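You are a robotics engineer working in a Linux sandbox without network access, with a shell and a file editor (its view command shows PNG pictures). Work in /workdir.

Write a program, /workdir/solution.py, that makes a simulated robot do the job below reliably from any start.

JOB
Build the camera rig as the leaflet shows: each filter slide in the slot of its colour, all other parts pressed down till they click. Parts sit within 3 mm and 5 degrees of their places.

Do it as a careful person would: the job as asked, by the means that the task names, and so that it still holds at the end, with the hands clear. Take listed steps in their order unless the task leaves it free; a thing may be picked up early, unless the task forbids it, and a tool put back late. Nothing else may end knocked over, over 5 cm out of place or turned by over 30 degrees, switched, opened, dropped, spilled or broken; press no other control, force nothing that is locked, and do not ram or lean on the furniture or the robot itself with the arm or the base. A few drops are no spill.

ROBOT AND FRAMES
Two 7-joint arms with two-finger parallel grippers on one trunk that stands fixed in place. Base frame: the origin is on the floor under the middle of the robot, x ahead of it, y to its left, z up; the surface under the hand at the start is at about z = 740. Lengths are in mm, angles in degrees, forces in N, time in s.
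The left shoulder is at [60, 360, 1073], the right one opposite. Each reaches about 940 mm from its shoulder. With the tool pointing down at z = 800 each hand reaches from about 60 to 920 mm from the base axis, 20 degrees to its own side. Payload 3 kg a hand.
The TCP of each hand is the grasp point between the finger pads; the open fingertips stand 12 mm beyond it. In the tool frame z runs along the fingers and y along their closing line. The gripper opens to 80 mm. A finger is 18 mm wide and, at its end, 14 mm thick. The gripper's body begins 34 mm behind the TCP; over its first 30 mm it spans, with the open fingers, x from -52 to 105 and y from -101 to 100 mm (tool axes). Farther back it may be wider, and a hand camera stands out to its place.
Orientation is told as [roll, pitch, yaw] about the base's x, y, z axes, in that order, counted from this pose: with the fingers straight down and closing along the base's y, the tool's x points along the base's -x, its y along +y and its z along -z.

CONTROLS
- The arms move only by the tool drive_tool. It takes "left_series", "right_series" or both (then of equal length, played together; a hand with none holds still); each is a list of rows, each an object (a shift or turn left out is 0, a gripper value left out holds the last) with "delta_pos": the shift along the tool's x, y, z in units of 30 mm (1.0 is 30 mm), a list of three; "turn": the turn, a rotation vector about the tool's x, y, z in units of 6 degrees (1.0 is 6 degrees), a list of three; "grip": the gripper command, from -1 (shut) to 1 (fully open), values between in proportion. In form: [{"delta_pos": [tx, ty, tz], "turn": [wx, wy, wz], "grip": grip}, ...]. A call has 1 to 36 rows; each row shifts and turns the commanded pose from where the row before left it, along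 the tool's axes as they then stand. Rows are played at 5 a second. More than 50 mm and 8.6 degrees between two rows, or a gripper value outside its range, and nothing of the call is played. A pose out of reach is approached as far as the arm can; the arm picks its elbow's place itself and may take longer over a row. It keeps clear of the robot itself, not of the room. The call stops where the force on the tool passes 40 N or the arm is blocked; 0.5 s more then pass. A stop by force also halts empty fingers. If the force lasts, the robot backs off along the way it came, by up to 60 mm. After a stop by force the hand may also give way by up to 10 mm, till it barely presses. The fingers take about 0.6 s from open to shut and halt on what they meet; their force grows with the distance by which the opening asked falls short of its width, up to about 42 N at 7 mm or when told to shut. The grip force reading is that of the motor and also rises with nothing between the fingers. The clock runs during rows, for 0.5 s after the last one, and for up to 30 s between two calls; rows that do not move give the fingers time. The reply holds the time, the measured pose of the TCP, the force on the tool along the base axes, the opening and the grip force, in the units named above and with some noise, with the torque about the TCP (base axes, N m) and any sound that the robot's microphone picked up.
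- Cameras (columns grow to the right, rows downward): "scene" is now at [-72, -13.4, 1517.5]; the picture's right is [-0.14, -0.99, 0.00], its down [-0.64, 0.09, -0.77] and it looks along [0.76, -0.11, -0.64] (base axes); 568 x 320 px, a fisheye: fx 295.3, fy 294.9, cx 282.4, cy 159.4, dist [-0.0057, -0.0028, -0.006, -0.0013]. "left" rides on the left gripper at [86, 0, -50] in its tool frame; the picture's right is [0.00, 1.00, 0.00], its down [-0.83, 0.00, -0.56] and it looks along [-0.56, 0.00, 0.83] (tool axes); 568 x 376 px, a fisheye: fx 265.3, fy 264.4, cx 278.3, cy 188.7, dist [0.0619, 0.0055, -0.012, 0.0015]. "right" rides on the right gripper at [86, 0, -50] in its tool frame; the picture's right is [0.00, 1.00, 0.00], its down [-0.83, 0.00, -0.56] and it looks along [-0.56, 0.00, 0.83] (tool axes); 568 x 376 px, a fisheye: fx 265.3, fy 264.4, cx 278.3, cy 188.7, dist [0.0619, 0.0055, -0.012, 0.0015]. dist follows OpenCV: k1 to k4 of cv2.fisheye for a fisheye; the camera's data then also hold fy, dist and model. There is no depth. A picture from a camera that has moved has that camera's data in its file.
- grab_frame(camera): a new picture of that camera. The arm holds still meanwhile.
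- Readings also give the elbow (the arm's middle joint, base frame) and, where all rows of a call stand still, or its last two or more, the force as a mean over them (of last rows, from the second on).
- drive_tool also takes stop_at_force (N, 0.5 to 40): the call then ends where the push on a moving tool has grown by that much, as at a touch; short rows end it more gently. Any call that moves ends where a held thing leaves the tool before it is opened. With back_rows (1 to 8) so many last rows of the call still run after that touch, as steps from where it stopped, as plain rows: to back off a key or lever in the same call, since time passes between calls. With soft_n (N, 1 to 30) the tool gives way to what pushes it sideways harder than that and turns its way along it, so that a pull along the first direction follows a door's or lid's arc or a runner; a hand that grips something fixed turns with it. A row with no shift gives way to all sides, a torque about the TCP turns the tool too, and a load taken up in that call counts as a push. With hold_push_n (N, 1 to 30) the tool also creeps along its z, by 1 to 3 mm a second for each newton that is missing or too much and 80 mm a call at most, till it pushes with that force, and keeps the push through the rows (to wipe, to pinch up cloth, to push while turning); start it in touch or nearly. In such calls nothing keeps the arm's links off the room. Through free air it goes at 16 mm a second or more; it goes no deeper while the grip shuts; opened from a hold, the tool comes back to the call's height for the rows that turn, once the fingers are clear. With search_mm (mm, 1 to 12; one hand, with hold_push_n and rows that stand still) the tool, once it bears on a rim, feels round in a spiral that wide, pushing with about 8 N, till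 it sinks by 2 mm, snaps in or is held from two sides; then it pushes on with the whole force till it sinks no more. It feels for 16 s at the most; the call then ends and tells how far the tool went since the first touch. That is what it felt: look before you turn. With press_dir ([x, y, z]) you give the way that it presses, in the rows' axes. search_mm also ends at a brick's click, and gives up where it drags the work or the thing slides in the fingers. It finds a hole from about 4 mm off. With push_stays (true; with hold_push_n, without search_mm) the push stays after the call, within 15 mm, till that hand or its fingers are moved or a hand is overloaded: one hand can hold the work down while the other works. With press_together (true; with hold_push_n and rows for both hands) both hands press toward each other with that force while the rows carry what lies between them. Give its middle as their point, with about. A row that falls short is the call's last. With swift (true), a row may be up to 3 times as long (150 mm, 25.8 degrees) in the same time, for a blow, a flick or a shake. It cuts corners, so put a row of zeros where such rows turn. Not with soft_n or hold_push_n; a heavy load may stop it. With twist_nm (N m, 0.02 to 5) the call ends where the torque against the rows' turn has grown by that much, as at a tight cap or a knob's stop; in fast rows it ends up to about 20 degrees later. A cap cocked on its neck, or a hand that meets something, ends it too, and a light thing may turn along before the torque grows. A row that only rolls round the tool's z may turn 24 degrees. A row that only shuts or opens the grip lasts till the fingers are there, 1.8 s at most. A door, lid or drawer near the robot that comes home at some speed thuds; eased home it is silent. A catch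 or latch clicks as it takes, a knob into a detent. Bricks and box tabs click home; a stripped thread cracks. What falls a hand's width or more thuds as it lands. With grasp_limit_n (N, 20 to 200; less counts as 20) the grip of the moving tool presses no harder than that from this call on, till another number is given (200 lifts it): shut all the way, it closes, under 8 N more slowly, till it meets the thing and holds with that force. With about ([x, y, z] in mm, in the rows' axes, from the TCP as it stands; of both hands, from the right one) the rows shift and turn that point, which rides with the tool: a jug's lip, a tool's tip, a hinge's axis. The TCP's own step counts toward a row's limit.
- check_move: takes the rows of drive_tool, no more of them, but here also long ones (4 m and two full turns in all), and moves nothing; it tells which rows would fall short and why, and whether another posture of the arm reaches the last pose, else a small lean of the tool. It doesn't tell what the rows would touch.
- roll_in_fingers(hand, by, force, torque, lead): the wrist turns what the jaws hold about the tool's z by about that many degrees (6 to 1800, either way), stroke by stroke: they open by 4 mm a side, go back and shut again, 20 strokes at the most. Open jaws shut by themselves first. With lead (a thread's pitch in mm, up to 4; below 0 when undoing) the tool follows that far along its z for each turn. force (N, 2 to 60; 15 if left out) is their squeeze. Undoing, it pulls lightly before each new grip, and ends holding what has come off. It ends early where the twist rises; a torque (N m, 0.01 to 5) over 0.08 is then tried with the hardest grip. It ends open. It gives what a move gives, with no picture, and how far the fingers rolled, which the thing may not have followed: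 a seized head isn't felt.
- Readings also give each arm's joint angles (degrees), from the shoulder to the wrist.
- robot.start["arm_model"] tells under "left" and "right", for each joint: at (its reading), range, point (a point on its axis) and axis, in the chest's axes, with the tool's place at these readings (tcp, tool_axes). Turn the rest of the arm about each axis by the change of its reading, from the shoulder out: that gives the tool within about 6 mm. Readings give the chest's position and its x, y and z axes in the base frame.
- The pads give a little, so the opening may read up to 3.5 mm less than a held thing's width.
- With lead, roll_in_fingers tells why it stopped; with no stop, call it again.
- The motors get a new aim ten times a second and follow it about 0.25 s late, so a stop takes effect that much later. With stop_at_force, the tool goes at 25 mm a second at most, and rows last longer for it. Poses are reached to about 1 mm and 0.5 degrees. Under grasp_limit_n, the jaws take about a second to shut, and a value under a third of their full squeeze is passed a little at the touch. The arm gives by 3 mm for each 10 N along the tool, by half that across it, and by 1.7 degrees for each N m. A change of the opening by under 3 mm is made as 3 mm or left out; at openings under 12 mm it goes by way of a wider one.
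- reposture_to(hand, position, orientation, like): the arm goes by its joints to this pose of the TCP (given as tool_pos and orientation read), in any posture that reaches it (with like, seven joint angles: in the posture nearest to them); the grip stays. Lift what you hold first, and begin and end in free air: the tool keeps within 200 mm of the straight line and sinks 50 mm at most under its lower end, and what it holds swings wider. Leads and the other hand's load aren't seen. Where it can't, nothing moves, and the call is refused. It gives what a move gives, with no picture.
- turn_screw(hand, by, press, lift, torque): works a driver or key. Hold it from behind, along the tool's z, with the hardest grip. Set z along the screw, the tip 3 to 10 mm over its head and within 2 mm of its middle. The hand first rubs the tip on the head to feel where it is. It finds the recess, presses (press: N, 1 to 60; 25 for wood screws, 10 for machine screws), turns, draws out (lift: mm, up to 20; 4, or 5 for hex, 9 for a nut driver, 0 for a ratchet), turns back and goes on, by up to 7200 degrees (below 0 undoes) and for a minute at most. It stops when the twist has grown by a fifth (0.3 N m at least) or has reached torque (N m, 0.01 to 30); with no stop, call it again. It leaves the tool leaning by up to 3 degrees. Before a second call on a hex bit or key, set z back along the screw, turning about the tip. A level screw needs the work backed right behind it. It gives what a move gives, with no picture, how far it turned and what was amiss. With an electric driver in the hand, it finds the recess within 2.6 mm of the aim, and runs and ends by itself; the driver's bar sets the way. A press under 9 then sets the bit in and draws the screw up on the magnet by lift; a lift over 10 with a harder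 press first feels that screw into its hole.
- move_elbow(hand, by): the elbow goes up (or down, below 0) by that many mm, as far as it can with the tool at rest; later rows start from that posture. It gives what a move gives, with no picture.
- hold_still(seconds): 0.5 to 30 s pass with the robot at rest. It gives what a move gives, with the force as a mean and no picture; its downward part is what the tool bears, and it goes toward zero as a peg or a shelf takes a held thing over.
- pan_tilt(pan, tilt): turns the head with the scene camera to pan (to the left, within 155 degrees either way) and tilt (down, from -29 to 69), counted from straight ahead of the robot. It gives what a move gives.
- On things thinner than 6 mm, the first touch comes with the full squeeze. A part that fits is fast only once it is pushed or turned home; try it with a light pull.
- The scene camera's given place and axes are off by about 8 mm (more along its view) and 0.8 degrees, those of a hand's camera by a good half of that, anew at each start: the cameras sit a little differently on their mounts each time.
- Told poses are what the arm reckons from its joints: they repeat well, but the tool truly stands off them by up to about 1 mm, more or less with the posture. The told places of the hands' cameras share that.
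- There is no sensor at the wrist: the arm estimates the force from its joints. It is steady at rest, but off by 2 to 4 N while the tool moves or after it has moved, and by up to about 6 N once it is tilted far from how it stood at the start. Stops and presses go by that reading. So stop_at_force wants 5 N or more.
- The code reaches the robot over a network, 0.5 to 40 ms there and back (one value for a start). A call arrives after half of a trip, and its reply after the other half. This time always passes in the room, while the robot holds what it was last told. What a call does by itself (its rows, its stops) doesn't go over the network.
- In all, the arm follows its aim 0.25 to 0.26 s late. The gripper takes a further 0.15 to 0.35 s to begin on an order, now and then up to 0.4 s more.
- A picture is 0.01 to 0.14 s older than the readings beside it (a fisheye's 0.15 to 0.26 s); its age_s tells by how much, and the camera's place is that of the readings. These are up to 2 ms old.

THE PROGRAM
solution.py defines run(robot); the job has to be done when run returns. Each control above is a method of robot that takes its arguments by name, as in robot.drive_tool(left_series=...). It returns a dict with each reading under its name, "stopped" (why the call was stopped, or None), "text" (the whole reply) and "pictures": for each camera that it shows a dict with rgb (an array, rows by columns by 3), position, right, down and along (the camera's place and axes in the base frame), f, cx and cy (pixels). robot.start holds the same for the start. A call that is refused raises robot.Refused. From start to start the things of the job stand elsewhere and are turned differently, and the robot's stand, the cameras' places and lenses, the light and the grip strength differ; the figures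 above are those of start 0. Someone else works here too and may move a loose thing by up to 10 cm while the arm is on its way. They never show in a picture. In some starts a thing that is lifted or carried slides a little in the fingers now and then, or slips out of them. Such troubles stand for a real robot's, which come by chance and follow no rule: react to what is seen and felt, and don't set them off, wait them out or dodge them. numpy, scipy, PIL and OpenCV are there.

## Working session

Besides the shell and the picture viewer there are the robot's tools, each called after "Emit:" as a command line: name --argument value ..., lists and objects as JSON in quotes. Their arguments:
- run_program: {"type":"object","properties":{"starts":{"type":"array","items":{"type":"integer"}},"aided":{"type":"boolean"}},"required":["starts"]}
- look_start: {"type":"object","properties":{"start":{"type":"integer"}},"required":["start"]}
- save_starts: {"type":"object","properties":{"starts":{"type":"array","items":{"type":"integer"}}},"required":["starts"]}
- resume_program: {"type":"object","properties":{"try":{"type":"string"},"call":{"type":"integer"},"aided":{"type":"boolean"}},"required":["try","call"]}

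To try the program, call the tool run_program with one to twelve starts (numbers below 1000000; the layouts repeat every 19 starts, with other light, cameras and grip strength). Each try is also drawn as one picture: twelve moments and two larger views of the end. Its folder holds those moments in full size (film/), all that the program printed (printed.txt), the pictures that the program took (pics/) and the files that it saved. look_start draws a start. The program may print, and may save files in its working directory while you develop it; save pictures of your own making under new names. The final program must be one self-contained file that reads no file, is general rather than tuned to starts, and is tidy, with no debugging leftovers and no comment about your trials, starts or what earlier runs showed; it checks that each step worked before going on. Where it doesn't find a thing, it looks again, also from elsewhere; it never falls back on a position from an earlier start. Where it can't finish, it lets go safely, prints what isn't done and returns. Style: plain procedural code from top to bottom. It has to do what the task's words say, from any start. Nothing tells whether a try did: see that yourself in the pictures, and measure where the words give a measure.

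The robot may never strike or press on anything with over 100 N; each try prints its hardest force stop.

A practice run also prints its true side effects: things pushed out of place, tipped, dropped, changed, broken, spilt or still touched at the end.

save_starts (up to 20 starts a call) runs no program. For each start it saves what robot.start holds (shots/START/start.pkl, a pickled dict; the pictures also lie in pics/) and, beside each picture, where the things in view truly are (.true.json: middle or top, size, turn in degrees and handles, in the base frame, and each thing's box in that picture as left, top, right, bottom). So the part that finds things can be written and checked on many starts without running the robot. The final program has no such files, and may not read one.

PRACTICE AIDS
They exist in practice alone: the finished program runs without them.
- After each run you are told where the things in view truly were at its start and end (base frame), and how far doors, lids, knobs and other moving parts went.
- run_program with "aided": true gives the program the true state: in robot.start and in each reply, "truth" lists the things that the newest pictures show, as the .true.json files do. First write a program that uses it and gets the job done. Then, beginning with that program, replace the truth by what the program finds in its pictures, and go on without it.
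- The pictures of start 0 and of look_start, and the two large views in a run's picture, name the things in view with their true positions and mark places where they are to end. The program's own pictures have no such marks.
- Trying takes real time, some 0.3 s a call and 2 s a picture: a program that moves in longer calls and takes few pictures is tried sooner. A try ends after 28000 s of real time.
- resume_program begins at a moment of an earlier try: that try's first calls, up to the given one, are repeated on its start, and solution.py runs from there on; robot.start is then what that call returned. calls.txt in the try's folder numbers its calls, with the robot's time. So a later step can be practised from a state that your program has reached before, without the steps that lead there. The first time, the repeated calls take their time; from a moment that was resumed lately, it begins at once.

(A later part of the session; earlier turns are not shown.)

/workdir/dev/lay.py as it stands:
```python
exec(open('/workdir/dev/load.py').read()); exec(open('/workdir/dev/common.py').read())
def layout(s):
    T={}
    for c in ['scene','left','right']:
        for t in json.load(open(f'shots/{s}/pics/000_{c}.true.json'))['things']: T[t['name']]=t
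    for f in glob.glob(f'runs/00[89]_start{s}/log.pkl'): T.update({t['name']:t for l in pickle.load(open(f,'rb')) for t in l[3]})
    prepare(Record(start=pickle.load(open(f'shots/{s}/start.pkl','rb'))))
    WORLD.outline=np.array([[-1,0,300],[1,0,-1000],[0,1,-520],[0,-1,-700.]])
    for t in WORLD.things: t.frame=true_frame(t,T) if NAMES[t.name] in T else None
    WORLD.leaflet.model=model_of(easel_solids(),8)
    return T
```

```bash
cd /workdir; cat src/f_finding.py src/g_planning.py
```

```text
# ---------------------------------------------------------------- finding things

def level_grid(middle, cell, count):
    """A level square of points, count cells to each side of the middle."""
    return middle + np.insert(np.indices((2 * count + 1,) * 2).transpose(1, 2, 0) - count, 2, 0, 2) * cell


def seen_at(view, points, cell, scene, telling=np.ones(4)):
    """A view's telling looks at a level grid of points, and which of them are fit to judge by.

    Unfit are those on the robot, those against the floor and those where the scene may look alike or stands in front.
    """
    eye, pixels = view.frame[:3, 3], project(view, points)
    sight = (points - eye).reshape(-1, 3)
    depth, colour = render(scene, eye, unit(sight))
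    hidden = np.isfinite(depth) & ((depth < np.linalg.norm(sight, axis=1)) | (looks_of(colour) @ telling > 0.1)
                                   | (telling[0] > 0))
    beyond = eye + sight * (WORLD.table - eye[2]) / sight[0, 2]
    hidden |= (inland(beyond) < 0) & (beyond[:, 0] < 950)
    hidden = cv2.dilate(hidden.reshape(points.shape[:2]).astype(np.uint8), np.ones((3, 3)))
    known = (sample(view.valid, pixels) > 0.99) & (hidden == 0)
    blur = 0.35 * cell * view.focal[0] / np.linalg.norm(sight.mean(0))
    return sample(cv2.GaussianBlur(view.looks, (0, 0), blur), pixels) * known[..., None] * telling, known


def likeness(thing, frames, views, cells=30, shifts=0):
    """How like the views (0 to 1) a thing looks at each pose and each level shift; and those shifts."""
    model, cell, half = thing.model, thing.model.size / cells, int(1.4 * cells)
    points = level_grid(np.mean([carry(frame, model.middle) for frame in frames], 0), cell, half + shifts)
    inner = points[shifts:len(points) - shifts, shifts:len(points) - shifts]
    match, total, margin = 0, 1e-6, np.ones((cells // 4 * 2 + 1,) * 2)
    for view in views:
        seen, known = seen_at(view, points, cell, others(thing), thing.telling)
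        rays = unit(inner - view.frame[:3, 3]).reshape(-1, 3)
        depth, colour = map(np.array, zip(*[cast(model, frame, view.frame[:3, 3], rays) for frame in frames]))
        inside = np.isfinite(depth).astype(np.float32)
        wanted = looks_of(colour) * thing.telling * inside[..., None]
        around = np.array([cv2.dilate(one.reshape(inner.shape[:2]), margin).ravel() for one in inside])
        layers = np.dstack([seen, 0.9 * known + 0.1, (seen ** 2).sum(2)]).astype(np.float32)
        windows = sliding_window_view(layers, inner.shape[:2], (0, 1)).reshape(-1, 6, len(rays))
        match += 2 * wanted.transpose(0, 2, 1).reshape(len(frames), -1) @ windows[:, :4].reshape(len(windows), -1).T
        total += (wanted ** 2).sum(2) @ windows[:, 4].T + around @ windows[:, 5].T
    return match / total, level_grid(0, cell, shifts).reshape(-1, 3)


def views_on(point, size, views, count):
    """The views that show the surroundings of a point best."""
    def worth(view):
        sight = point - view.frame[:3, 3]
        shown = sample(view.valid, project(view, level_grid(point, size / 3, 3))).mean()
        return shown ** 2 * -unit(sight)[2] / np.linalg.norm(sight)

    ranked = sorted(views, key=worth, reverse=True)
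    return [view for view in ranked[:count] if worth(view) > 0.2 * worth(ranked[0])]


def table_map(views, telling=np.ones(4), height=8):
    """A grid of points over the table, the mean looks of each, and whether any view shows it."""
    points = level_grid(np.array([700, 0, WORLD.table + height]), 8.0, 95)
    marks, counts = 0, 0
    for view in views:
        seen, known = seen_at(view, points, 8.0, others(), telling)
        known &= unit(points - view.frame[:3, 3])[..., 2] < -0.5
        marks, counts = marks + np.linalg.norm(seen, axis=2) * known, counts + known
    return points, marks / np.maximum(counts, 1), counts > 0


def outline_table(views):
    """Notes the table's outline: the hull of the largest bright patch."""
    WORLD.outline = np.array([[1, 0, -1010.0]])
    points, marks, shown = table_map(views)
    bright = np.uint8(shown & (marks < 0.03) & (inland(points) > 0))
    labels = cv2.connectedComponents(cv2.erode(bright, np.ones((3, 3))))[1]
    WORLD.outline = ConvexHull(points[labels == np.bincount(labels[labels > 0]).argmax()][:, :2]).equations


def inland(points):
    """How far points lie within the table's outline."""
    return -(points[..., :2] @ WORLD.outline[:, :2].T + WORLD.outline[:, 2]).max(-1)


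def blots(thing, views):
    """Places on the table that have a thing's colours and belong to no known thing."""
    points, marks, _ = table_map(views, thing.telling, 40 if thing.slide else 8)
    marks *= inland(points) > 0
    peaks = cv2.GaussianBlur(marks, (0, 0), 2.2) - cv2.GaussianBlur(marks, (0, 0), 10)
    found = []
    while peaks.max() > (0.06 if thing.slide else 0.12) and len(found) < 24:
        found.append(points.reshape(-1, 3)[peaks.argmax()])
        peaks[np.linalg.norm(points - found[-1], axis=2) < 60] = 0
    return found


def guesses_at(thing, views, place, count, step):
    """Likeness and pose for each way of resting near a place, by the views that show it best."""
    shown = views_on(place, thing.model.size, views, count)
    frames = [pose([*place[:2], WORLD.table], turn(Z * yaw)) @ rest
              for rest in thing.rests for yaw in range(0, 360, step)]
    if not shown:
        return [(0, frames[0])]
    scores, shifts = likeness(thing, frames, shown, 12, 12)
    return [(score.max(), pose(shifts[score.argmax()]) @ frame) for score, frame in zip(scores, frames)]


def find(thing, views, places):
    """Looks for a thing resting near any of these places and, if it is there, notes its pose."""
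    if len(places) > 3:
        places = sorted(places, key=lambda place: -max(score for score, _ in guesses_at(thing, views, place, 2, 40)))
    guesses = sorted((guess for place in places[:3] for guess in guesses_at(thing, views, place, 3, 12)),
                     key=lambda guess: -guess[0])
    tried, results, cell = [], [], thing.model.size / 12
    for score, frame in guesses:
        if len(tried) == 8 or score < max(guesses[0][0] - 0.14, 0.35):
            break
        if not any(same_pose(thing, frame, earlier, 3 * cell, 26) for earlier in tried):
            tried.append(frame)
            shown = views_on(carry(frame, thing.model.middle), thing.model.size, views, 4)
            frame, support = fit(thing, frame, shown, leeway([0.6 * cell, 0.6 * cell, 3], [1.5, 1.5, 5]))
            results.append((likeness(thing, [frame], shown)[0].item() + support, frame))
    score, frame = max(results, key=lambda result: result[0], default=(0, None))
    WORLD.scores = sorted([result[0] for result in results], reverse=True)
    if score > thing.sure:
        thing.frame = frame
    return score > thing.sure


def same_pose(thing, one, two, distance, angle):
    """Whether two poses of a thing are this near to each other, or its twin's is."""
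    return any(np.all(np.array(apart(one, two @ pose(rotation=turn(Z * half)), thing.model.middle)) < (distance, angle))
               for half in ((0, 180) if thing.twin else (0,)))


def aimed(point, distance, bearing, dip):
    """The tool's pose whose camera looks at a point, clear of the fingers, along a bearing and down by dip."""
    tilt = turn(Z * bearing) @ turn(Y * (dip - 68))
    sight = turn(Z * bearing) @ turn(Y * dip) @ X
    return pose(point - distance * sight, tilt @ DOWNWARD) @ pose(-LENS)


def look_from(hand, tools, other_arm=None):
    """A view from the first of these poses that an empty hand reaches easily, or None."""
    things, refusals = obstacles(), 0
    other_arm = arm_of(OTHER[hand]) if other_arm is None else other_arm
    for tool in tools:
        if WORLD.held[hand] or refusals == 6:
            break
        way = hand_room(tool, 80, things) > 30 and stance(hand, [tool], things, other_arm)
        if way and way.cost < 5 and arm_room(balls_of(hand, way.joints[0]), RADII, things, other_arm) > 25:
            try:
                travel(hand, way.joints[0])
            except NoWay:
                refusals += 1
                continue
            if width_of(hand) < 70:
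                set_grip(hand, 80)
            drive(hand, tool, pause=2)
            return look(hand)
    return None


def look_around(hand, point, distance, bearings):
    """Views of a point from about these bearings, counted from the shoulder's."""
    views = [look_from(hand, [aimed(point, distance + farther, bearing_of(hand, point) + bearing * share, dip)
                              for farther in (0, 60, 140) for share in (1, 0.7, 0.4) for dip in (58, 70, 46)])
             for bearing in bearings]
    return [view for view in views if view]


def sweep(height):
    """Views of the whole table from above, by each hand over its own half."""
    views = []
    for hand, side in zip(HANDS, (1, -1)):
        park(OTHER[hand])
        for x, y, bearing, dip in ((520, 400, 0, 80), (820, 330, 0, 72), (800, 40, -30, 70), (500, 100, -80, 76)):
            point = np.array([x, y * side, WORLD.table])
            views.append(look_from(hand, [aimed(point, height, bearing * side, dip - less) for less in (0, 8, 16)]))
    return [view for view in views if view]


def find_holder(views):
    """Fits the holder under the slides that stand in it."""
    holder = WORLD.holder
    frames = [part.frame @ pose([x, 0, -4.5]) for part in WORLD.parts for x in (-24, 24)
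              if part.slide and part.frame is not None and abs(part.frame[2, 3] - WORLD.table - 4.5) < 8
              and part.frame[2, 2] > 0.95]
    fits = [fit(holder, frame, views_on(frame[:3, 3], 60, views, 4), leeway([2, 2, 1], [1, 1, 2])) for frame in frames]
    holder.frame = max(fits, key=lambda result: result[1], default=(holder.frame,))[0]


def find_missing(views):
    """Looks in these views for each thing whose place is not known: the stand, the slides, the large ones."""
    if WORLD.stand.frame is None:
        find(WORLD.stand, views, blots(WORLD.stand, views))
    for part in sorted(WORLD.parts, key=lambda part: (not part.slide, -part.model.size)):
        if part.frame is None and not part.built:
            if not part.slide and WORLD.holder.frame is None:
                find_holder(views)
            find(part, views, blots(part, views))


def survey():
    """Finds the table, the stand and the leaflet, learns how the cameras sit, then finds the parts."""
    stand, leaflet, views = WORLD.stand, WORLD.leaflet, []
    for height in (450, 400, 520):
        views += sweep(height)
        outline_table(views)
        if all([thing.frame is not None or find(thing, views, blots(thing, views)) for thing in (stand, leaflet)]):
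            break
    if stand.frame is None:
        raise Setback("the stand is not to be seen")
    prints, leaflet.model = leaflet.model, model_of(easel_solids(), 8)
    for hand in HANDS[::-1]:
        park(OTHER[hand])
        views += look_around(hand, middle_of(stand), 300, (-80, 0, 80))
    calibrate([stand], views, [leeway([5] * 3, [0.6] * 3)] * 2 + [leeway([20] * 3, [3] * 3)],
              [(18, 2), (14, 2), (6, 2), (5, 1.5), (4, 1), (4, 1)])
    WORLD.table = stand.frame[2, 3]
    if leaflet.frame is not None:
        leaflet.frame = fit(altered(leaflet, model=prints), leaflet.frame, views, leeway([5, 5, 2], [0.5, 0.5, 1]))[0]
    find_missing(views)


# ---------------------------------------------------------------- planning

APPROACH = 90


def openings_for(part, tool, width):
    """The openings at which the gripper clears a part that is this wide between the fingers."""
    skin = carry(inverse(tool), part.model.skin)
    return [opening for opening in (min(round(width) + 22, 80), min(round(width) + 11, 80))
            if gap(gripper_of(opening), skin).min() > 2.5]


def grasps_of(part):
    """All ways to hold a part: the tool's pose in the part's frame, and the openings that clear the part."""
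    if part.grasps is None:
        part.grasps = []
        for site, flip in itertools.product(part.sites, (1, -1)):
            lever = np.linalg.norm(np.cross(part.heart - site.point, site.axis))
            for angle in range(-min(site.fan, 165), site.fan + 1, 15):
                along, across = turn(site.axis * angle) @ site.toward, site.axis * flip
                for back in (0, 3):
                    tool = pose(site.point - back * along, np.c_[np.cross(across, along), across, along])
                    skin = carry(inverse(tool), part.model.skin) + np.array([[3, 0, -2], [-3, 0, -2]])[:, None]
                    openings = openings_for(part, tool, site.width)
                    if openings and gap(gripper_of(round(site.width) + 4), skin).min() > 0.5:
                        part.grasps.append(Record(tool=tool, width=site.width, openings=openings, firm=site.firm,
                                                  exact=True, cost=site.cost + (lever / 40) ** 2 + back / 6))
                        break
    return part.grasps


def skewed_grasps(part):
    """Grasps turned about the upright. They reach farther, but serve only to fetch a resting part nearer."""
    found = []
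    for grasp, skew in itertools.product(grasps_of(part), (-36, -24, -12, 12, 24, 36)):
        tool = nudge(grasp.tool, np.r_[0, 0, 0, part.frame[2, :3] * skew], grasp.tool[:3, 3])
        openings = part.frame[2] @ tool[:, 2] < -0.45 and openings_for(part, tool, grasp.width + abs(skew) / 2)
        if openings:
            found.append(altered(grasp, tool=tool, openings=openings, exact=False, cost=grasp.cost + 1 + abs(skew) / 18))
    return found


def hold_at(hand, frame, grasp, things, lift):
    """How well a hand can hold a part at a pose, come and go along its fingers, and lift it; or None."""
    tool = frame @ grasp.tool
    if tool[2, 2] > -0.45:
        return None
    room, opening = max((min(hand_room(tool, opening, things), 9), opening) for opening in grasp.openings)
    way = room > 2.2 and stance(hand, [backed(tool, APPROACH), tool, raised(tool, lift)], things)
    if not way:
        return None
    cost = way.cost + grasp.cost + 4 * (1 + tool[2, 2]) + 3 / (room - 1) + 0.5 * (opening < grasp.width + 15)
    return Record(hand=hand, frame=frame, grasp=grasp, opening=opening, joints=way.joints, cost=cost)


def picks_of(part, grasps, things):
    """The holds in which a resting part can be taken; a grasp too deep for the table is made shallower."""
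    found = []
    for grasp in grasps:
        tool = part.frame @ grasp.tool
        lowest = carry(tool, gripper_of(grasp.openings[-1]).corners)[:, 2].min() - WORLD.table
        lack = np.clip(1.3 - lowest, 0, 10.5)
        grasp = altered(grasp, tool=pose(lack * part.frame[2, :3]) @ grasp.tool, cost=grasp.cost + lack / 6)
        found += [hold_at(hand, part.frame, grasp, things, 60) for hand in HANDS]
    return sorted(filter(None, found), key=lambda hold: hold.cost)


def picks_in_turn(part):
    """The holds, good enough to carry a part, that are open when its turn has come."""
    return [pick for pick in picks_of(part, grasps_of(part), obstacles_in_turn(part)) if pick.cost < 7]


def fingertips_on(part):
    """Ways to set the shut fingertips on the top of a part that lies flat, told as grasps."""
    top = carry(part.frame, part.model.corners)[:, 2].max()
    point = np.r_[carry(part.frame, part.heart)[:2], top - 2]
    return [Record(tool=inverse(part.frame) @ pose(point, turn(Z * bearing) @ turn(-Y * lean) @ turn(Z * 180) @ DOWNWARD)
                   @ pose([9, 0, -12]), width=0, openings=[0], exact=False, cost=0)
            for bearing in range(-60, 61, 15) for lean in (20, 30, 40) if top < WORLD.table + 28]


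def hauls_of(part):
    """Holds with which to draw a resting part nearer over the table, each with its pull; the best first."""
    things, skin, found = obstacles(part), carry(part.frame, part.model.skin), []
    for hold in picks_of(part, grasps_of(part) + skewed_grasps(part) + fingertips_on(part), things)[:12]:
        tool = part.frame @ hold.grasp.tool
        for turned, length in itertools.product(range(-60, 61, 20), (40, 70, 100, 130)):
            pull = -length * turn(Z * (bearing_of(hold.hand, tool[:3, 3]) + turned)) @ X
            steps = np.linspace(0.15, 1, 6)[:, None] * pull
            room = things.query(skin + steps[:, None])[0].min(1)
            if (room.min() > 6 and inland(skin + pull).min() > 40
                    and min(hand_room(pose(step + 6 * Z) @ tool, hold.opening, things) for step in steps) > 5
                    and stance(hold.hand, [tool, pose(pull / 2) @ tool, pose(pull) @ tool], things)):
                found.append(altered(hold, pull=pull, cost=hold.cost + 100 / room[-1]
                                     - length * np.cos(np.radians(turned)) / 40))
    return sorted(found, key=lambda hold: hold.cost)


def seats_of(part):
    """The poses in which a part is built in."""
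    return [WORLD.stand.frame @ part.seat @ pose(rotation=turn(Z * half)) for half in (0, 180)[:1 + part.twin]]


def lift_of(part):
    """How high over its seat a part is clear of the whole rig."""
    return max([49] + [one.seat[2, 3] + one.model.corners[:, 2].max() for one in part.earlier]) - part.seat[2, 3] + 30


def between_hands(one, two):
    """Least distance between two grippers that hold one part."""
    return min(gap(gripper_of(a.opening), carry(inverse(a.grasp.tool) @ b.grasp.tool, gripper_of(b.opening).skin)).min()
               for a, b in ((one, two), (two, one)))


def free_spots(part, radius):
    """Points of the table before the robot, the emptiest and most central first."""
    spots = level_grid(np.array([560, 0, WORLD.table]), 40.0, 8).reshape(-1, 3)
    room = np.minimum(cKDTree(obstacles(part).data[:, :2]).query(spots[:, :2])[0], inland(spots) - 40)
    cost = np.maximum(radius - room, 0) / 25 + ((spots - [520, 0, WORLD.table]) ** 2).sum(1) / 220 ** 2
    return [(spots[i], room[i]) for i in np.argsort(cost)]


def meeting_of(part, give, take, things):
    """A pose in the air, low over a free spot, at which a part passes well from one hold to the other; or None."""
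    inward = [unit([0.25, -np.sign(SHOULDERS[hold.hand][1]) * 0.7, -0.67]) for hold in (give, take)]
    facing = Rotation.align_vectors(np.vstack([inward, X * 0.01]), [give.grasp.tool[:3, 2], take.grasp.tool[:3, 2],
                                                                    X * 0.01])[0].as_matrix()
    spots, found = free_spots(part, 90)[:12], []
    for trial in range(60):
        spot, height = spots[RANDOM.integers(len(spots))][0], RANDOM.uniform(110, 200 + 2 * trial)
        rotation = turn(RANDOM.normal(size=3) * [12, 30, 15] * min(trial / 10, 1.5)) @ facing
        frame = pose(spot + Z * height, rotation) @ pose(-part.model.middle)
        ways, other_arm = [], None
        for hold in (give, take):
            tool = frame @ hold.grasp.tool
            way = hand_room(tool, 80, things) > 30 and stance(hold.hand, [tool, backed(tool, APPROACH)], things, other_arm)
            if way:
                ways.append(way)
                other_arm = arm_of(hold.hand, way.joints)
            else:
                break
        if len(ways) == 2 and things.query(carry(frame, part.model.corners))[0].min() > 40:
            found.append(Record(frame=frame, give=ways[0].joints[0], take=ways[1].joints[1],
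                                cost=ways[0].cost + ways[1].cost + height / 150))
        if len(found) == 8:
            break
    return min(found, key=lambda meeting: meeting.cost, default=None)


def route(part, picks):
    """The best way from one of these holds to the part's seat, directly or by way of the other hand; or None."""
    things, seats, lift = obstacles_in_turn(part), seats_of(part), lift_of(part)
    pairs = [(pick, hold_at(pick.hand, seat, pick.grasp, things, lift)) for pick in picks for seat in seats
             if pick.grasp.firm]
    for hand in {OTHER[pick.hand] for pick in picks}:
        settings = [hold_at(hand, seats[0], grasp, things, lift) for grasp in grasps_of(part) if grasp.firm]
        pairs += [(pick, setting) for pick in picks for setting in settings if pick.hand != hand]
    ranked = sorted(((pick.cost + setting.cost + 5 * (pick.hand != setting.hand), pick, setting)
                     for pick, setting in pairs if setting), key=lambda entry: entry[0])
    best, meetings = None, 0
    for cost, pick, setting in ranked:
        if best and (cost > best.cost - 0.3 or meetings > 8):
            break
        meeting = None
        if pick.hand != setting.hand:
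            room = between_hands(pick, setting)
            cost += 12 / max(room, 1)
            if room < 5 or (best and cost > best.cost):
                continue
            meeting, meetings = meeting_of(part, pick, setting, things), meetings + 1
            cost += max(meeting.cost - 3, 0) if meeting else np.inf
        if cost < (best.cost if best else np.inf):
            best = Record(pick=pick, setting=setting, meeting=meeting, cost=cost)
    return best


def resting_place(part, hand):
    """The hold in which to put a held part on a free spot, so that it lies well for the rig; or None."""
    things, holds = obstacles(part), []
    for (spot, room), rest, yaw in itertools.product(free_spots(part, 130)[:24:2], part.rests, range(0, 360, 30)):
        frame = pose(spot + 3 * Z, turn(Z * yaw)) @ rest
        tipping = np.degrees(np.arccos(min(frame[2, :3] @ part.frame[2, :3], 1)))
        if room > part.model.size + 10 and carry(rest, part.heart)[2] < 40 and (part.grasp.exact or tipping < 20):
            hold = hold_at(hand, frame, part.grasp, things, 60)
            holds += [altered(hold, cost=hold.cost + tipping / 30 + 150 / room)] if hold else []
    holds.sort(key=lambda hold: hold.cost + RANDOM.uniform(0, 1.5))
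    for hold in holds[:12]:
        held_at, part.frame = part.frame, raised(hold.frame, -3)
        plan = route(part, picks_in_turn(part))
        part.frame, hold.cost = held_at, hold.cost + (plan.cost if plan else 50)
        if plan and plan.cost < 12:
            return hold
    return min(holds[:12], key=lambda hold: hold.cost, default=None)
```

```bash
cd /workdir; cat src/h_actions.py src/i_run.py; cat dev/hook.py dev/mk.sh dev/ed.py
```

```text
# ---------------------------------------------------------------- handling

def holder_of(part):
    return next((hand for hand in HANDS if WORLD.held[hand] is part), None)


def place(thing, frame):
    """Notes a thing's pose and, if it is held, how it sits in the fingers."""
    thing.frame = frame
    if holder_of(thing):
        thing.grasp.tool = inverse(frame) @ tool_of(holder_of(thing))


def close_views(thing):
    """Two views of a thing from near by, taken by the nearest empty hand."""
    point = middle_of(thing)
    hand = min(HANDS, key=lambda hand: (bool(WORLD.held[hand]), np.linalg.norm(point - SHOULDERS[hand])))
    park(OTHER[hand])
    return look_around(hand, point, 170 + thing.model.size, (-45, 45))


def locate(thing):
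    """Looks closely at a resting thing and settles its pose; if it has gone, searches the table."""
    for _ in range(3):
        if thing.frame is None:
            find_missing(sweep(RANDOM.uniform(400, 480)))
        if thing.frame is not None:
            point, views = middle_of(thing), close_views(thing)
            thing.frame = None
            if find(thing, views, [point]) or find(thing, views, blots(thing, views)):
                if np.linalg.norm(middle_of(thing) - point) < 60:
                    return
    raise Setback(f"the {thing.name} is not to be seen")


def track(thing, views, errors, pivot=None):
    """Refines a thing's pose, allowing for some multiples of the errors; tells whether it was still there."""
    fits = [(fit(thing, thing.frame, views, errors * wide, pivot), wide) for wide in (1, 3)]
    (frame, support), _ = max(fits, key=lambda entry: entry[0][1] - 0.03 * entry[1])
    if support > 0.26:
        place(thing, frame)
    return support > 0.26


def measure(hand, views):
    """Finds how the part sits in the fingers."""
    part, tool = WORLD.held[hand], tool_of(hand)
    if not any(track(part, views, leeway([1.5 * wide, 0.8, 1.5 * wide], [0.6, 2 * wide, 0.6], tool[:3, :3]), tool[:3, 3])
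               for wide in (1, 3)):
        part.grasp.exact = False
        raise Setback(f"the {part.name} cannot be made out in the fingers")


def close_in(part, hold, errors):
    """Comes along the fingers to a grasp, steering by pictures, and shuts the fingers on the part."""
    hand, grasp = hold.hand, hold.grasp
    for distance in (APPROACH, 40):
        drive(hand, backed(part.frame @ grasp.tool, distance), pause=2)
        if not track(part, [look(hand)], errors):
            drive(hand, backed(tool_of(hand), APPROACH - distance))
            raise Setback(f"the {part.name} is not where it was")
    for _ in range(2):
        drive(hand, part.frame @ grasp.tool, pace=5, stop_at_force=10)
        arrived = apart(tool_of(hand), part.frame @ grasp.tool)[0] < 3.5
        if arrived:
            set_grip(hand, 0)
            break
    if not (arrived and max(grasp.width - 5, 0.5) < width_of(hand) < grasp.width + (3 if grasp.exact else 15)):
        for one in grasps_of(part):
            one.cost += 1.5 * same_pose(part, one.tool, grasp.tool, 14, 10)
        let_go(hand, hold.opening)
        raise Setback(f"the {hand} hand missed the {part.name}")
    part.grasp = altered(grasp, tool=inverse(part.frame) @ tool_of(hand), openings=[hold.opening])
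    WORLD.held[hand], WORLD.held[OTHER[hand]] = part, None


def let_go(hand, opening):
    """Opens the fingers and draws them back."""
    WORLD.held[hand] = None
    set_grip(hand, opening)
    drive(hand, backed(tool_of(hand), 25), pace=8)
    drive(hand, backed(tool_of(hand), APPROACH - 25), pause=2)


def come_to(hold):
    park(OTHER[hold.hand])
    travel(hold.hand, hold.joints[0])
    set_grip(hold.hand, hold.opening)


def pick_up(part, hold):
    hand = hold.hand
    come_to(hold)
    close_in(part, hold, leeway([2, 2, 0.7], [0.3, 0.3, 1.5]))
    drive(hand, raised(tool_of(hand), 25), pace=6)
    drive(hand, raised(tool_of(hand), 35), pace=12, pause=2)
    measure(hand, [look(hand)])


def touch_down(hand, limit):
    """Lowers a hand in small steps till it feels a support, by the limit at most."""
    rest = shift(hand, -2 * Z)
    for _ in range(limit // 2):
        if (shift(hand, -2 * Z) - rest)[2] > 4:
            break


def put_down(part):
    """Lays a held part on the table."""
    hand = holder_of(part)
    hold = resting_place(part, hand)
    if not hold:
        raise Setback(f"there is no place to put the {part.name} down")
    park(OTHER[hand])
    travel(hand, hold.joints[2])
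    drive(hand, raised(hold.frame @ part.grasp.tool, 8), pace=8, pause=1)
    touch_down(hand, 14)
    let_go(hand, hold.opening)


def draw_near(part, hold):
    """Draws a part over the table, in a pinch or under the shut fingertips."""
    hand = hold.hand
    come_to(hold)
    if hold.opening:
        close_in(part, hold, leeway([2, 2, 0.7], [0.3, 0.3, 1.5]))
        start = tool_of(hand)
        drive(hand, pose(hold.pull / 10 + 5 * Z) @ start, pace=3)
        drive(hand, pose(hold.pull + 5 * Z) @ start, pace=5, pause=1)
        drive(hand, pose(hold.pull) @ start, pace=3)
        let_go(hand, hold.opening)
    else:
        tool = part.frame @ hold.grasp.tool
        drive(hand, raised(tool, 9), pace=8, pause=1)
        touch_down(hand, 14)
        drive(hand, pose(hold.pull) @ tool_of(hand), pace=5, hold_push_n=7, press_dir=(-Z @ tool[:3, :3]).tolist())
        drive(hand, raised(tool_of(hand), 60), pace=10)
        part.frame = pose(hold.pull) @ part.frame


def fetch(part):
    """Takes up, or draws nearer, a part from whose place no way leads to the rig."""
    picks = picks_of(part, grasps_of(part), obstacles(part))
    hauls = [] if picks and picks[0].cost < 5.5 else hauls_of(part)
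    if hauls:
        draw_near(part, hauls[0])
    elif picks:
        pick_up(part, picks[0])
    else:
        raise Setback(f"no hand gets at the {part.name}")


def hand_over(part, plan):
    """Passes a part to the other hand."""
    giver, taker, opening = plan.pick.hand, plan.setting.hand, part.grasp.openings[0]
    park(taker)
    travel(giver, plan.meeting.give)
    drive(giver, plan.meeting.frame @ part.grasp.tool, pause=2)
    measure(giver, [look(giver)])
    travel(taker, plan.meeting.take)
    set_grip(taker, plan.setting.opening)
    close_in(part, plan.setting, leeway([2, 2, 2], [1.5, 1.5, 1.5]))
    let_go(giver, opening)
    park(giver)
    measure(taker, [look(taker)])


def watch_from_side(part, setting):
    """Brings the free hand to where it sees the seat across the holding hand's line of sight."""
    hand, tool = OTHER[setting.hand], setting.frame @ part.grasp.tool
    point = carry(setting.frame, Z * (part.depth + 20))
    points = carry(raised(setting.frame, part.depth + 10), part.model.skin[::9])
    scene = others(part) + [(gripper_of(round(part.grasp.width), False), raised(tool, part.depth + 10))]

    def worth(candidate):
        eye = carry(candidate, LENS)
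        shown = render(scene, eye, unit(points - eye))[0] > np.linalg.norm(points - eye, axis=1)
        return shown.mean() * (0.5 + min(abs(unit(point - eye) @ tool[:3, 1]), 0.6)) / np.linalg.norm(point - eye)

    tools = [aimed(point, distance, bearing, dip)
             for distance in (240, 300) for dip in (28, 42) for bearing in range(0, 360, 15)]
    return look_from(hand, sorted(tools, key=worth, reverse=True), arm_of(setting.hand, setting.joints))


def compare(part, views):
    """Measures the part and the rig in the same views; gives the seat that the part is nearest to."""
    stand, mounts = WORLD.stand, dict(WORLD.mounts)
    if not track(stand, views, leeway([1, 1, 0.5], [0.1, 0.1, 0.4])):
        WORLD.stand_moved = True
        raise Setback("the stand is not where it was")
    if holder_of(part):
        measure(holder_of(part), views)
    elif not track(part, views, leeway([1.5] * 3, [1] * 3)):
        raise Setback(f"the {part.name} is not on the rig")
    calibrate([stand, part], views, [leeway([0.7] * 3, [0.1] * 3)] * 2
              + [leeway([1, 1, 0.3], [0.1, 0.1, 0.4]), leeway([1.5] * 3, [1] * 3)], [(6, 2), (4, 1.3), (4, 1)])
    WORLD.mounts = mounts
    place(part, part.frame)
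    return min(seats_of(part), key=lambda seat: apart(seat, part.frame)[1])


def press(hand, part, home):
    """Lowers a part into its socket in small steps and pushes it home; tells whether it went there."""
    drive(hand, raised(home, part.depth + 5), pause=1)
    rest, clicks = shift(hand, -2 * Z), WORLD.clicks
    aim, load = tool_of(hand)[:3, 3], np.zeros(3)
    for _ in range(40):
        height = tool_of(hand)[2, 3] - home[2, 3]
        enough = 12 if height > 4 else 6 if part.slide else 33
        if WORLD.clicks > clicks or WORLD.state["stopped"] or load[2] > enough or height < -4:
            break
        step = load * [1, 1, 0] / 6 * (load[2] > 3) - Z * (5 if 8 < height < part.depth - 8 else 2)
        load, aim = shift(hand, step) - rest, aim + step
    print("   height", height, load)
    if not WORLD.state["stopped"]:
        shift(hand, tool_of(hand)[:3, 3] - aim)
    return abs(height) < 4 and (part.slide or WORLD.clicks > clicks or (shift(hand, 4 * Z) - rest)[2] < -9)


def set_in(part, setting):
    """Takes a held part to the rig and presses it into its socket, trying round the aim if it meets the rim."""
    hand, seat = setting.hand, setting.frame
    park(OTHER[hand])
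    travel(hand, setting.joints[2])
    drive(hand, raised(seat @ part.grasp.tool, lift_of(part)), pause=2)
    hands = HANDS if watch_from_side(part, setting) else [hand]
    try:
        seat = compare(part, [look(one) for one in hands])
        for x, y in ((0, 0), (0, 0), (1.3, 0), (-1.3, 0), (0, 1.3), (0, -1.3), (1.5, 1.5), (-1.5, -1.5), (1.5, -1.5), (-1.5, 1.5)):
            drive(hand, raised(seat @ part.grasp.tool, part.depth + 9), pace=8, pause=2)
            seat = compare(part, [look(one) for one in hands])
            if press(hand, part, seat @ pose([x, y, 0]) @ part.grasp.tool):
                break
        else:
            raise Setback(f"the {part.name} did not go home")
    except Setback:
        drive(hand, raised(tool_of(hand), seat[2, 3] + lift_of(part) + part.grasp.tool[2, 3] - tool_of(hand)[2, 3]), pace=8)
        raise
    let_go(hand, part.grasp.openings[0])
    if not (sits(part, [look(one) for one in hands]) or sits(part, close_views(part))):
        raise Setback(f"the {part.name} does not sit right")
    WORLD.stand.model = model_of(WORLD.stand.model.solids + placed(part.model.solids, part.seat), 4)
    part.built, part.frame = True, None


def sits(part, views):
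    """Whether these views show a part at its place on the rig."""
    try:
        distance, angle = apart(compare(part, views), part.frame, part.model.middle)
    except Setback:
        return False
    print("off", part.name, np.array([distance, angle]), inverse(WORLD.stand.frame) @ part.frame[:, 3])
    WORLD.stand_moved = False
    return distance < 3 and angle < 5


# ---------------------------------------------------------------- the job

def advance(part):
    """Takes the next step that brings a part nearer to its seat."""
    if WORLD.stand_moved:
        locate(WORLD.stand)
        WORLD.stand_moved = False
    hand = holder_of(part)
    if hand:
        held = Record(hand=hand, grasp=part.grasp, opening=part.grasp.openings[0], cost=0)
        plan = part.grasp.exact and route(part, [held])
        if not plan:
            put_down(part)
        elif plan.meeting:
            hand_over(part, plan)
        else:
            set_in(part, plan.setting)
    else:
        locate(part)
        plan = route(part, picks_in_turn(part))
        if plan:
            pick_up(part, plan.pick)
        else:
            fetch(part)


def bring_near(part):
    """Takes the next step that brings a part to where a hand gets at it when its turn comes."""
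    if holder_of(part):
        put_down(part)
    else:
        locate(part)
        fetch(part)
    if not holder_of(part):
        locate(part)


def at_hand(part):
    return not holder_of(part) and part.frame is not None and bool(picks_in_turn(part))


def persist(step, part, done, tries):
    """Repeats a step till the part's state is as wanted; tells whether it came to that."""
    for _ in range(tries):
        if done(part):
            return True
        try:
            step(part)
        except Setback as setback:
            print(f"{setback}; trying again")
    return done(part)


def free_hands():
    for part in filter(None, list(WORLD.held.values())):
        persist(put_down, part, lambda part: not holder_of(part), 3)


def prepare(robot):
    WORLD.robot, WORLD.state, WORLD.table, WORLD.clicks, WORLD.stand_moved = robot, robot.start, 740.0, 0, False
    WORLD.held, WORLD.mounts = dict.fromkeys(HANDS), {hand: np.zeros(6) for hand in HANDS}
    WORLD.stand, WORLD.leaflet, WORLD.holder, WORLD.parts = make_things()
    WORLD.things = [WORLD.stand, WORLD.leaflet, WORLD.holder, *WORLD.parts]


def run(robot):
    prepare(robot)
    survey()
    for part in WORLD.parts:
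        persist(bring_near, part, at_hand, 6)
        free_hands()
    for part in WORLD.parts:
        if not persist(advance, part, lambda part: part.built, 20):
            break
    free_hands()
    for hand in HANDS:
        park(hand)
    left = [part.name for part in WORLD.parts if not part.built]
    print("Not built in: " + ", ".join(left) if left else "The rig is built.")


# ---- development hooks
import pickle, time, sys, traceback
np.set_printoptions(precision=1,suppress=True,linewidth=200)
WASHELD=set(); IMS=[]; TRUTH={}; NCALL=[0]; VIEWS=[]
def _note(r):
    for t in r.get('truth') or []:
        o=TRUTH.get(t['name']); TRUTH[t['name']]=t
        mine=[NAMES[p.name] for p in WORLD.held.values() if p]
        if o and 'yaw' in t and t['name'] not in mine and t['name'] not in WASHELD and (np.linalg.norm(np.subtract(o['centre'],t['centre']))>2.5 or abs(o['yaw']-t['yaw'])%358>2):
            print('   #%d MOVED'%NCALL[0],t['name'],o['centre'],o['yaw'],o['tilt'],'->',t['centre'],t['yaw'],t['tilt'])
        if t['name'] not in mine: WASHELD.discard(t['name'])
_call=call
def call(method,**a):
    NCALL[0]+=1
    WASHELD.update(NAMES[p.name] for p in WORLD.held.values() if p)
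    try: r=_call(method,**a); s=WORLD.state
    except WORLD.robot.Refused as e:
        print('   #%d REFUSED'%NCALL[0],e,a['hand'],joints_of(a['hand']),'->',np.array(a['like']),'other',joints_of(OTHER[a['hand']])); raise
    except Setback:
        print('   #%d t%.0f LOST in %s'%(NCALL[0],WORLD.state['clock'],method),[tool_of(h)[:3,3] for h in HANDS],[l for l in WORLD.state['text'].split('\n') if 'heard' in l]); raise
    if method=='reposture_to' and np.abs(joints_of(a['hand'])-a['like']).max()>8: print('   #%d POSTURE'%NCALL[0],joints_of(a['hand']),np.array(a['like']))
    opts={k:v for k,v in a.items() if not k.endswith('series') and k not in('position','orientation','like','hand','press_dir')}
    hand=a.get('hand') or ('left' if 'left_series' in a else 'right')
    rows=a.get(hand+'_series',[{}])
    snd=[l for l in s['text'].split('\n') if not l.startswith(('left_','right_','clock','chest','head','truth')) and 'joints allow' not in l]
    if opts or r or 'grip' in rows[0] or 'heard' in s['text'] or (len(rows)==3 and rows[1:]==[{},{}] and 'turn' not in rows[0]):
        print('   #%d t%.0f %s %s %s %s pos %s F %s T %s w %.1f g %.0f | %s'%(NCALL[0],s['clock'],hand,method,opts,'grip' if 'grip' in rows[0] else '',np.array(s[hand+'_tool_pos']),np.array(s[hand+'_contact_force']),np.array(s[hand+'_torque'])*100,s[hand+'_grip_width'],s[hand+'_grasp_force'],' '.join(snd).split('; the commanded')[0][:260]))
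    return r
def look(hand):
    NCALL[0]+=1
    r=WORLD.robot.grab_frame(camera=hand); _note(r)
    v=view_of(r['pictures'][hand],hand); v.n=NCALL[0]
    return v
def _err(t,f=None):
    f=t.frame if f is None else f
    if f is None or NAMES[t.name] not in TRUTH: return ''
    tr=TRUTH[NAMES[t.name]]
    return 'err %s tilt %s'%(carry(f,t.model.middle if t.name!='stand' else np.array([0,0,24.5]))-tr['centre'],tr['tilt'])
_fit=fit; LAST=[]
def fit(*a,**k):
    LAST.append(_fit(*a,**k)); return LAST[-1]
def _snap(view,things,text):
    im=overlay(view,things,1).copy(); cv2.putText(im,'%d %s'%(view.n,text),(5,368),0,0.6,(255,255,0),2)
    IMS[:]=[i for i in IMS if i[0]!=view.n]+[(view.n,im)]
_track=track
def track(thing,views,errors,pivot=None):
    f0=thing.frame; LAST.clear(); r=_track(thing,views,errors,pivot); f=thing.frame
    print('   #%d track %s %s %s d %s %s %s'%(views[-1].n,''.join(v.hand[0] for v in views),thing.name,'/'.join('%.2f'%s for _,s in LAST),carry(f,thing.model.middle)-carry(f0,thing.model.middle),turn_of(f[:3,:3]@f0[:3,:3].T),_err(thing,f)))
    for v in views: _snap(v,[thing],thing.name)
    return r
_calibrate=calibrate
def calibrate(things,views,*a):
    m=dict(WORLD.mounts); _calibrate(things,views,*a)
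    print('   calib',*[t.name+' '+_err(t) for t in things],*[WORLD.mounts[h]-m[h] for h in HANDS])
    if len(things)>1:
        for v in views: _snap(v,things,'both')
_find=find
def find(thing,views,places):
    r=_find(thing,views,places); print('   #%d find %s %s %d places %s %s'%(NCALL[0],thing.name,r,len(places),middle_of(thing) if r else '',_err(thing) if r else '')); return r
_route=route
def route(part,picks):
    r=_route(part,picks)
    d=lambda h:'%s %s o%d c%.1f'%(h.hand,h.grasp.tool[:3,3].round(),h.opening,h.cost)
    print('   route',part.name,len(picks),*(['cost %.1f'%r.cost,d(r.pick),'->',d(r.setting),'tilt %.0f'%np.degrees(np.arccos(-r.setting.grasp.tool[2,2].clip(-1,1)))] if r else ['NONE'])); return r
def _named(f):
    def g(part,*a):
        print('   #%d t%.0f >> %s %s'%(NCALL[0],WORLD.state['clock'],f.__name__,part.name)); return f(part,*a)
    return g
for _n in 'pick_up put_down draw_near fetch hand_over set_in locate'.split(): globals()[_n]=_named(globals()[_n])
_run=run
import builtins
_LOG=open('log.txt','w')
def print(*a,**k):
    builtins.print(*a,file=_LOG,flush=True)
    if not str(a[0]).startswith('   '): builtins.print(*a)
def run(robot):
    try: _run(robot)
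    except BaseException: print(traceback.format_exc()[-900:])
    print('clock',WORLD.state['clock'],'calls',NCALL[0],'cpu',time.process_time())
    for k in range(0,len(IMS),12): sheet([i for _,i in IMS[k:k+12]],3,'sheet%d.jpg'%(k//12))
cd /workdir; cat src/*.py dev/common.py dev/hook.py $@ > solution.py; python3 -m py_compile solution.py
def sub(f,a,b,n=1):
    f='/workdir/src/'+f; s=open(f).read(); assert a in s,(f,a); open(f,'w').write(s.replace(a,b) if n==0 else s.replace(a,b,n))
def between(f,a,b,new):
    f='/workdir/src/'+f; s=open(f).read(); i=s.index(a); j=s.index(b,i+1) if b else len(s); open(f,'w').write(s[:i]+new+s[j:])
```

```bash
cd /workdir; ls runs | tail -30; cat dev/presses.py dev/tsurvey.py dev/replay.py dev/load.py; python3 dev/presses.py runs/017* 2>&1 | cut -c1-260 | head -120
```

```text
009_start13
009_start2
009_start3
009_start4
009_start5
009_start6
009_start7
009_start8
009_start9
010_start1
011_start1
012_start1
013_start1
014_start1
014_start2
015_start13
015_start9
016_start9
017_start19
017_start21
017_start22
017_start23
017_start24
017_start25
017_start27
017_start28
017_start29
017_start31
017_start32
017_start33
import sys,re,glob
for f in sys.argv[1:]:
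    part=None; tr=[]
    for l in open(f+'/log.txt'):
        m=re.search(r'>> set_in (.*)',l)
        if m: part=m.group(1); tr=[]
        if 'calib' in l: tr=[]
        m=re.search(r'pos \[\s*(\S+)\s+(\S+)\s+(\S+?)\s*\] F \[\s*(\S+)\s+(\S+)\s+(\S+?)\s*\]',l)
        if m: tr.append((float(m.group(3)),float(m.group(6)),'snap' in l))
        m=re.match(r'   height (\S+)',l)
        if m and part!='battery':
            h=float(m.group(1)); z0=tr[-1][0]-h
            print(f[-7:],part[:7].ljust(7),' '.join('%.1f/%.0f%s'%(z-z0,F-tr[0][1],'*'*s) for z,F,s in tr[-13:]))
exec(open('/workdir/dev/replay.py').read())
def truth_of(s):
    T=layout(s%19); return T,{t.name:t.frame for t in WORLD.things}
for run in sys.argv[1:]:
    s=int(run.split('start')[1]); T,F=truth_of(s); prepare(Record(start=WORLD.state))
    log=open(f'runs/{run}/log.txt').read()
    n1=int(re.search(r'#(\d+) find stand',log).group(1)); n2=int(re.search(r'#(\d+) find blue',log).group(1))
    V1=views_of(run,0,n1); V2=views_of(run,n1+1,n2); out=[]
    sweep=lambda h:list(V1); park=lambda h:None
    la=iter([V2,[]]); look_around=lambda *a:next(la)
    def find(thing,views,places):
        t=time.time(); r=_find(thing,views,places); e=''
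        if r and F[thing.name] is not None:
            e='%.0f/%.0f'%min(apart(thing.frame,F[thing.name]@pose(rotation=turn(Z*h)),thing.model.middle) for h in (0,180)[:1+thing.twin])
        out.append('%s %d %s %s%s'%(thing.name[:4],len(places),'/'.join('%.2f'%x for x in WORLD.scores[:2]),e,'' if r else 'NO')); return r
    t=time.time(); survey(); print(s,' | '.join(out),'%.0fs'%(time.time()-t),flush=True)
exec(open('/workdir/dev/lay.py').read())
import re
def views_of(run,lo,hi):
    out=[]
    ns=[int(l.split()[0]) for l in open(f'runs/{run}/calls.txt') if 'grab_frame' in l]
    fs=sorted([f for f in glob.glob(f'runs/{run}/pics/*.json') if '/000_' not in f and 'true' not in f],key=lambda f:int(os.path.basename(f).split('_')[0]))
    for n,f in zip(ns,fs):
        hand=os.path.basename(f)[:-5].split('_')[1]
        if not lo<=n<=hi: continue
        p=json.load(open(f)); p['rgb']=cv2.imread(f[:-4]+'png')[:,:,::-1]
        st=dict(WORLD.state)
        R=Rotation.from_matrix(np.array([p['right'],p['down'],p['along']]).T@np.array([[0,1,0],[-.829,0,-.559],[-.559,0,.829]])).as_matrix()
        for h in HANDS:
            tool=pose(np.array(p['position'])-R@LENS,R) if h==hand else pose([430,SHOULDERS[h][1]*1.3,1120],DOWNWARD)
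            st[h+'_tool_pos']=tool[:3,3]; st[h+'_orientation']=Rotation.from_matrix(tool[:3,:3]@DOWNWARD).as_euler('xyz',degrees=True); st[h+'_grip_width']=80
            if h!=hand:
                j=postures(h,tool); st[h+'_joint angles']=j[strain(h,j).argmin()]
        WORLD.state=st
        v=view_of(p,hand); v.n=n; out.append(v)
    return out
def mounts_of(run):
    l=[l for l in open(f'runs/{run}/log.txt') if 'calib' in l][0]
    a=re.findall(r'\[(.*?)\]',l)[-2:]
    WORLD.mounts={h:np.array(x.split(),float) for h,x in zip(HANDS,a)}
_find=find
def find(thing,views,places):
    return _find(thing,views,places)
import sys,pickle,time,glob,json,os; sys.path.insert(0,'/workdir/dev')
_src=''.join(open(f).read() for f in sorted(glob.glob('/workdir/src/*.py')))
open('/tmp/joined.py','w').write(_src)
exec(compile(_src,'/tmp/joined.py','exec'))
np.set_printoptions(precision=2,suppress=True,linewidth=200)
start21 camera  9.7/0 7.9/-0 5.4/-0 3.5/-1 2.1/2 1.7/6 1.6/10 1.6/14 1.5/18 1.4/22 0.1/22*
start21 matte b 9.7/0 6.9/-1 5.6/-0 3.1/0 2.6/3 0.2/4 0.2/7 0.2/12 0.1/17 0.0/20 -1.0/22*
start21 blue sl 42.9/-1 37.7/-1 32.4/-0 27.6/0 23.0/-0 18.1/1 13.0/0 8.0/0 6.2/1 4.0/0 2.3/1 0.9/2 0.9/6
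start21 orange  48.2/-0 43.8/-1 38.3/0 33.3/1 28.4/0 23.5/-0 18.4/1 13.1/2 8.0/0 3.1/-0 1.4/1 1.4/4 1.4/8
start22 camera  9.2/0 7.5/0 5.4/-0 3.9/-0 2.7/4 2.4/8 2.4/12 2.3/14 2.3/18 2.3/22 2.2/25 1.2/26*
start22 matte b 8.6/0 7.2/0 5.0/2 2.8/1 0.8/-0 0.6/3 0.6/7 0.6/10 0.5/13 0.4/17 0.3/20 -0.5/22*
start23 camera  9.4/0 7.5/0 5.0/0 2.8/1 2.3/4 2.0/8 1.9/12 1.8/16 1.8/20 0.8/23*
start23 matte b 9.0/0 6.8/0 5.6/0 3.3/1 1.3/1 0.5/4 0.5/8 0.4/11 0.3/15 0.2/16 -0.0/20 -0.7/22*
start23 blue sl 37.8/-1 32.9/-0 27.5/-0 22.7/-1 18.0/-0 12.9/-0 7.8/1 6.0/2 3.8/1 1.8/2 -0.1/2 -0.3/6 -0.4/8
start23 orange  48.3/2 43.8/1 38.1/1 33.3/2 28.6/3 23.0/-0 18.1/2 13.0/2 8.6/2 3.2/3 1.3/3 -0.2/4 -0.3/7
start23 handle  8.8/0 6.4/-0 4.8/-0 3.3/-0 3.1/4 2.8/7 2.6/10 2.5/14 2.1/17 1.4/23*
start23 monitor 7.8/0 5.4/0 3.9/0 2.9/3 1.8/5 1.7/8 1.6/11 1.6/12 1.4/15 1.2/18 0.7/20*
start24 camera  9.0/0 7.1/0 5.6/0 5.2/5 5.2/10 2.7/9 2.6/14 2.5/18 2.5/23 2.5/26 1.4/29*
start24 matte b 9.2/0 6.6/1 5.1/1 3.6/3 1.6/1 1.5/7 1.4/11 1.3/16 1.2/21 1.1/23 0.2/28*
start24 blue sl 48.3/-1 42.9/-0 38.3/-0 33.1/-0 28.6/-1 23.1/-1 18.4/-1 13.6/-0 8.2/-1 3.1/-1 1.3/-0 0.7/2 0.5/6
start24 orange  48.9/0 43.9/1 38.5/1 33.6/0 28.2/1 23.4/1 18.6/1 13.3/0 8.3/0 3.3/2 1.7/2 0.4/4 0.3/9
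start24 handle  8.5/0 6.6/1 4.8/1 4.5/3 3.2/4 3.0/8 2.8/12 2.4/16 2.2/18 1.6/21*
start24 monitor 7.9/0 6.6/-0 4.2/1 2.3/0 2.2/5 2.1/8 2.1/11 2.0/14 2.0/18 1.0/20*
start25 camera  7.1/1 4.7/2 2.8/-1 2.3/2 2.1/5 2.0/9 2.0/12 1.9/15 1.9/17 1.8/21 1.8/24 1.8/26 0.7/32*
start25 matte b 9.6/0 7.1/1 5.6/-0 3.1/-1 2.8/2 0.7/4 0.7/9 0.6/11 0.6/14 0.4/18 -0.5/19*
start27 camera  8.7/0 7.2/-0 5.6/0 3.1/0 2.7/3 2.6/8 2.5/12 2.5/16 2.5/18 2.4/22 2.3/26 1.5/26*
start27 matte b 9.5/0 7.6/0 4.8/-0 3.4/-1 1.2/-1 0.8/3 0.7/6 0.7/9 0.6/11 0.5/14 0.2/17 -0.1/20 -0.7/23*
start28 camera  9.0/0 7.3/1 5.4/3 3.9/4 3.8/9 3.7/13 2.2/12 2.2/15 2.1/19 2.0/22 1.1/23*
start28 matte b 9.1/0 6.9/-0 5.2/-0 3.1/1 1.3/1 0.8/4 0.7/8 0.6/12 0.5/16 0.4/20 -0.3/21*
start29 camera  8.8/0 7.2/-3 5.7/-2 3.1/-1 2.4/2 2.1/5 2.0/10 2.0/13 1.9/17 0.5/19*
start29 matte b 8.8/0 6.9/1 4.9/1 2.9/1 2.4/4 0.4/6 0.3/12 0.2/17 0.1/22 -1.0/24*
start31 camera  9.5/0 7.1/-1 5.3/1 4.2/4 2.2/2 2.1/7 2.1/11 2.0/16 1.9/20 1.4/24 1.0/27*
start31 matte b 9.1/0 7.6/0 5.1/-0 3.6/-2 0.9/-2 0.6/1 0.5/6 0.4/10 0.1/12 0.0/17 -0.7/20*
start32 camera  8.2/0 6.6/-0 4.8/1 3.1/0 2.8/5 2.8/10 2.7/13 2.9/16 2.8/20 1.7/23*
start32 matte b 9.3/0 7.3/2 5.3/1 3.3/1 1.5/1 1.0/5 0.9/8 0.8/11 0.8/15 0.8/17 0.7/20 -0.3/21*
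start32 blue sl 44.8/-1 39.2/-1 34.8/2 29.8/2 24.4/-1 20.2/2 15.2/1 10.0/0 5.3/1 3.2/2 1.4/2 0.4/5 0.4/9
start32 orange  47.6/1 42.6/0 37.8/1 32.8/0 27.6/-1 23.1/1 17.7/1 12.7/1 8.4/1 3.3/2 0.4/0 -0.0/3 -0.2/8
start32 handle  8.1/0 6.7/3 4.6/2 4.4/6 3.8/8 3.6/10 3.3/14 3.3/18 3.0/22 3.0/23 2.7/27*
start32 monitor 7.6/0 5.4/-0 3.7/2 2.6/2 2.5/5 2.4/8 2.4/11 2.3/14 2.3/17 2.2/20 1.2/21*
start33 camera  9.6/0 7.7/0 5.4/0 3.3/0 2.8/3 2.6/8 2.6/12 2.5/16 2.4/19 2.3/23 1.3/25*
start33 matte b 9.0/0 7.6/0 4.9/2 3.7/1 0.9/-0 0.5/4 0.4/7 0.2/12 0.1/16 -0.8/19*
```

```bash
cd /workdir; export OMP_NUM_THREADS=1 OPENBLAS_NUM_THREADS=1; (time python3 dev/tsurvey.py 017_start27 017_start21) > /tmp/ts1.txt 2>&1 & (python3 dev/tsurvey.py 017_start32 017_start31 > /tmp/ts2.txt 2>&1); wait; cat /tmp/ts1.txt /tmp/ts2.txt | cut -c1-200
```

```text
27 stan 24 1.07/0.96 7/1 | leaf 24 1.15/0.69 11/1 | blue 4 1.10/0.87 11/2 | oran 5 1.23 1/1 | came 24 1.51/1.34 1/0 | matt 23 1.33/1.19 2/1 | moni 18 1.61/1.57 2/2 | hand 17 1.43/1.04 1/1 | batt 16 1.
21 stan 24 1.10/0.95 9/2 | leaf 23 1.30/0.70 10/1 | blue 3 0.97/0.71 3/1 | oran 3 1.07 3/1 | came 15 1.19/1.07 NO | matt 15 1.39/1.37 1/1 | moni 11 1.69/1.33 3/1 | hand 9 1.38/0.87 1/1 | batt 8 1.45/1

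real	1m31.373s
user	1m28.421s
sys	0m0.990s
32 stan 24 1.13/1.00 5/2 | leaf 23 1.27/0.80 5/1 | blue 4 1.23 2/1 | oran 5 1.34 2/1 | came 13 1.52/1.41 1/0 | matt 9 1.36/1.19 1/1 | moni 6 1.66/1.65 1/0 | hand 5 1.44/1.09 2/0 | batt 4 1.61/1.59 1/1
31 stan 24 1.24/1.13 2/2 | leaf 24 1.50/0.77 4/1 | blue 4 1.10/0.82 2/1 | oran 5 1.38/0.84 2/1 | came 18 1.58/1.45 1/1 | matt 14 1.45/1.03 2/1 | moni 10 1.62/1.40 3/1 | hand 8 1.49/0.94 2/0 | batt 6 1
```

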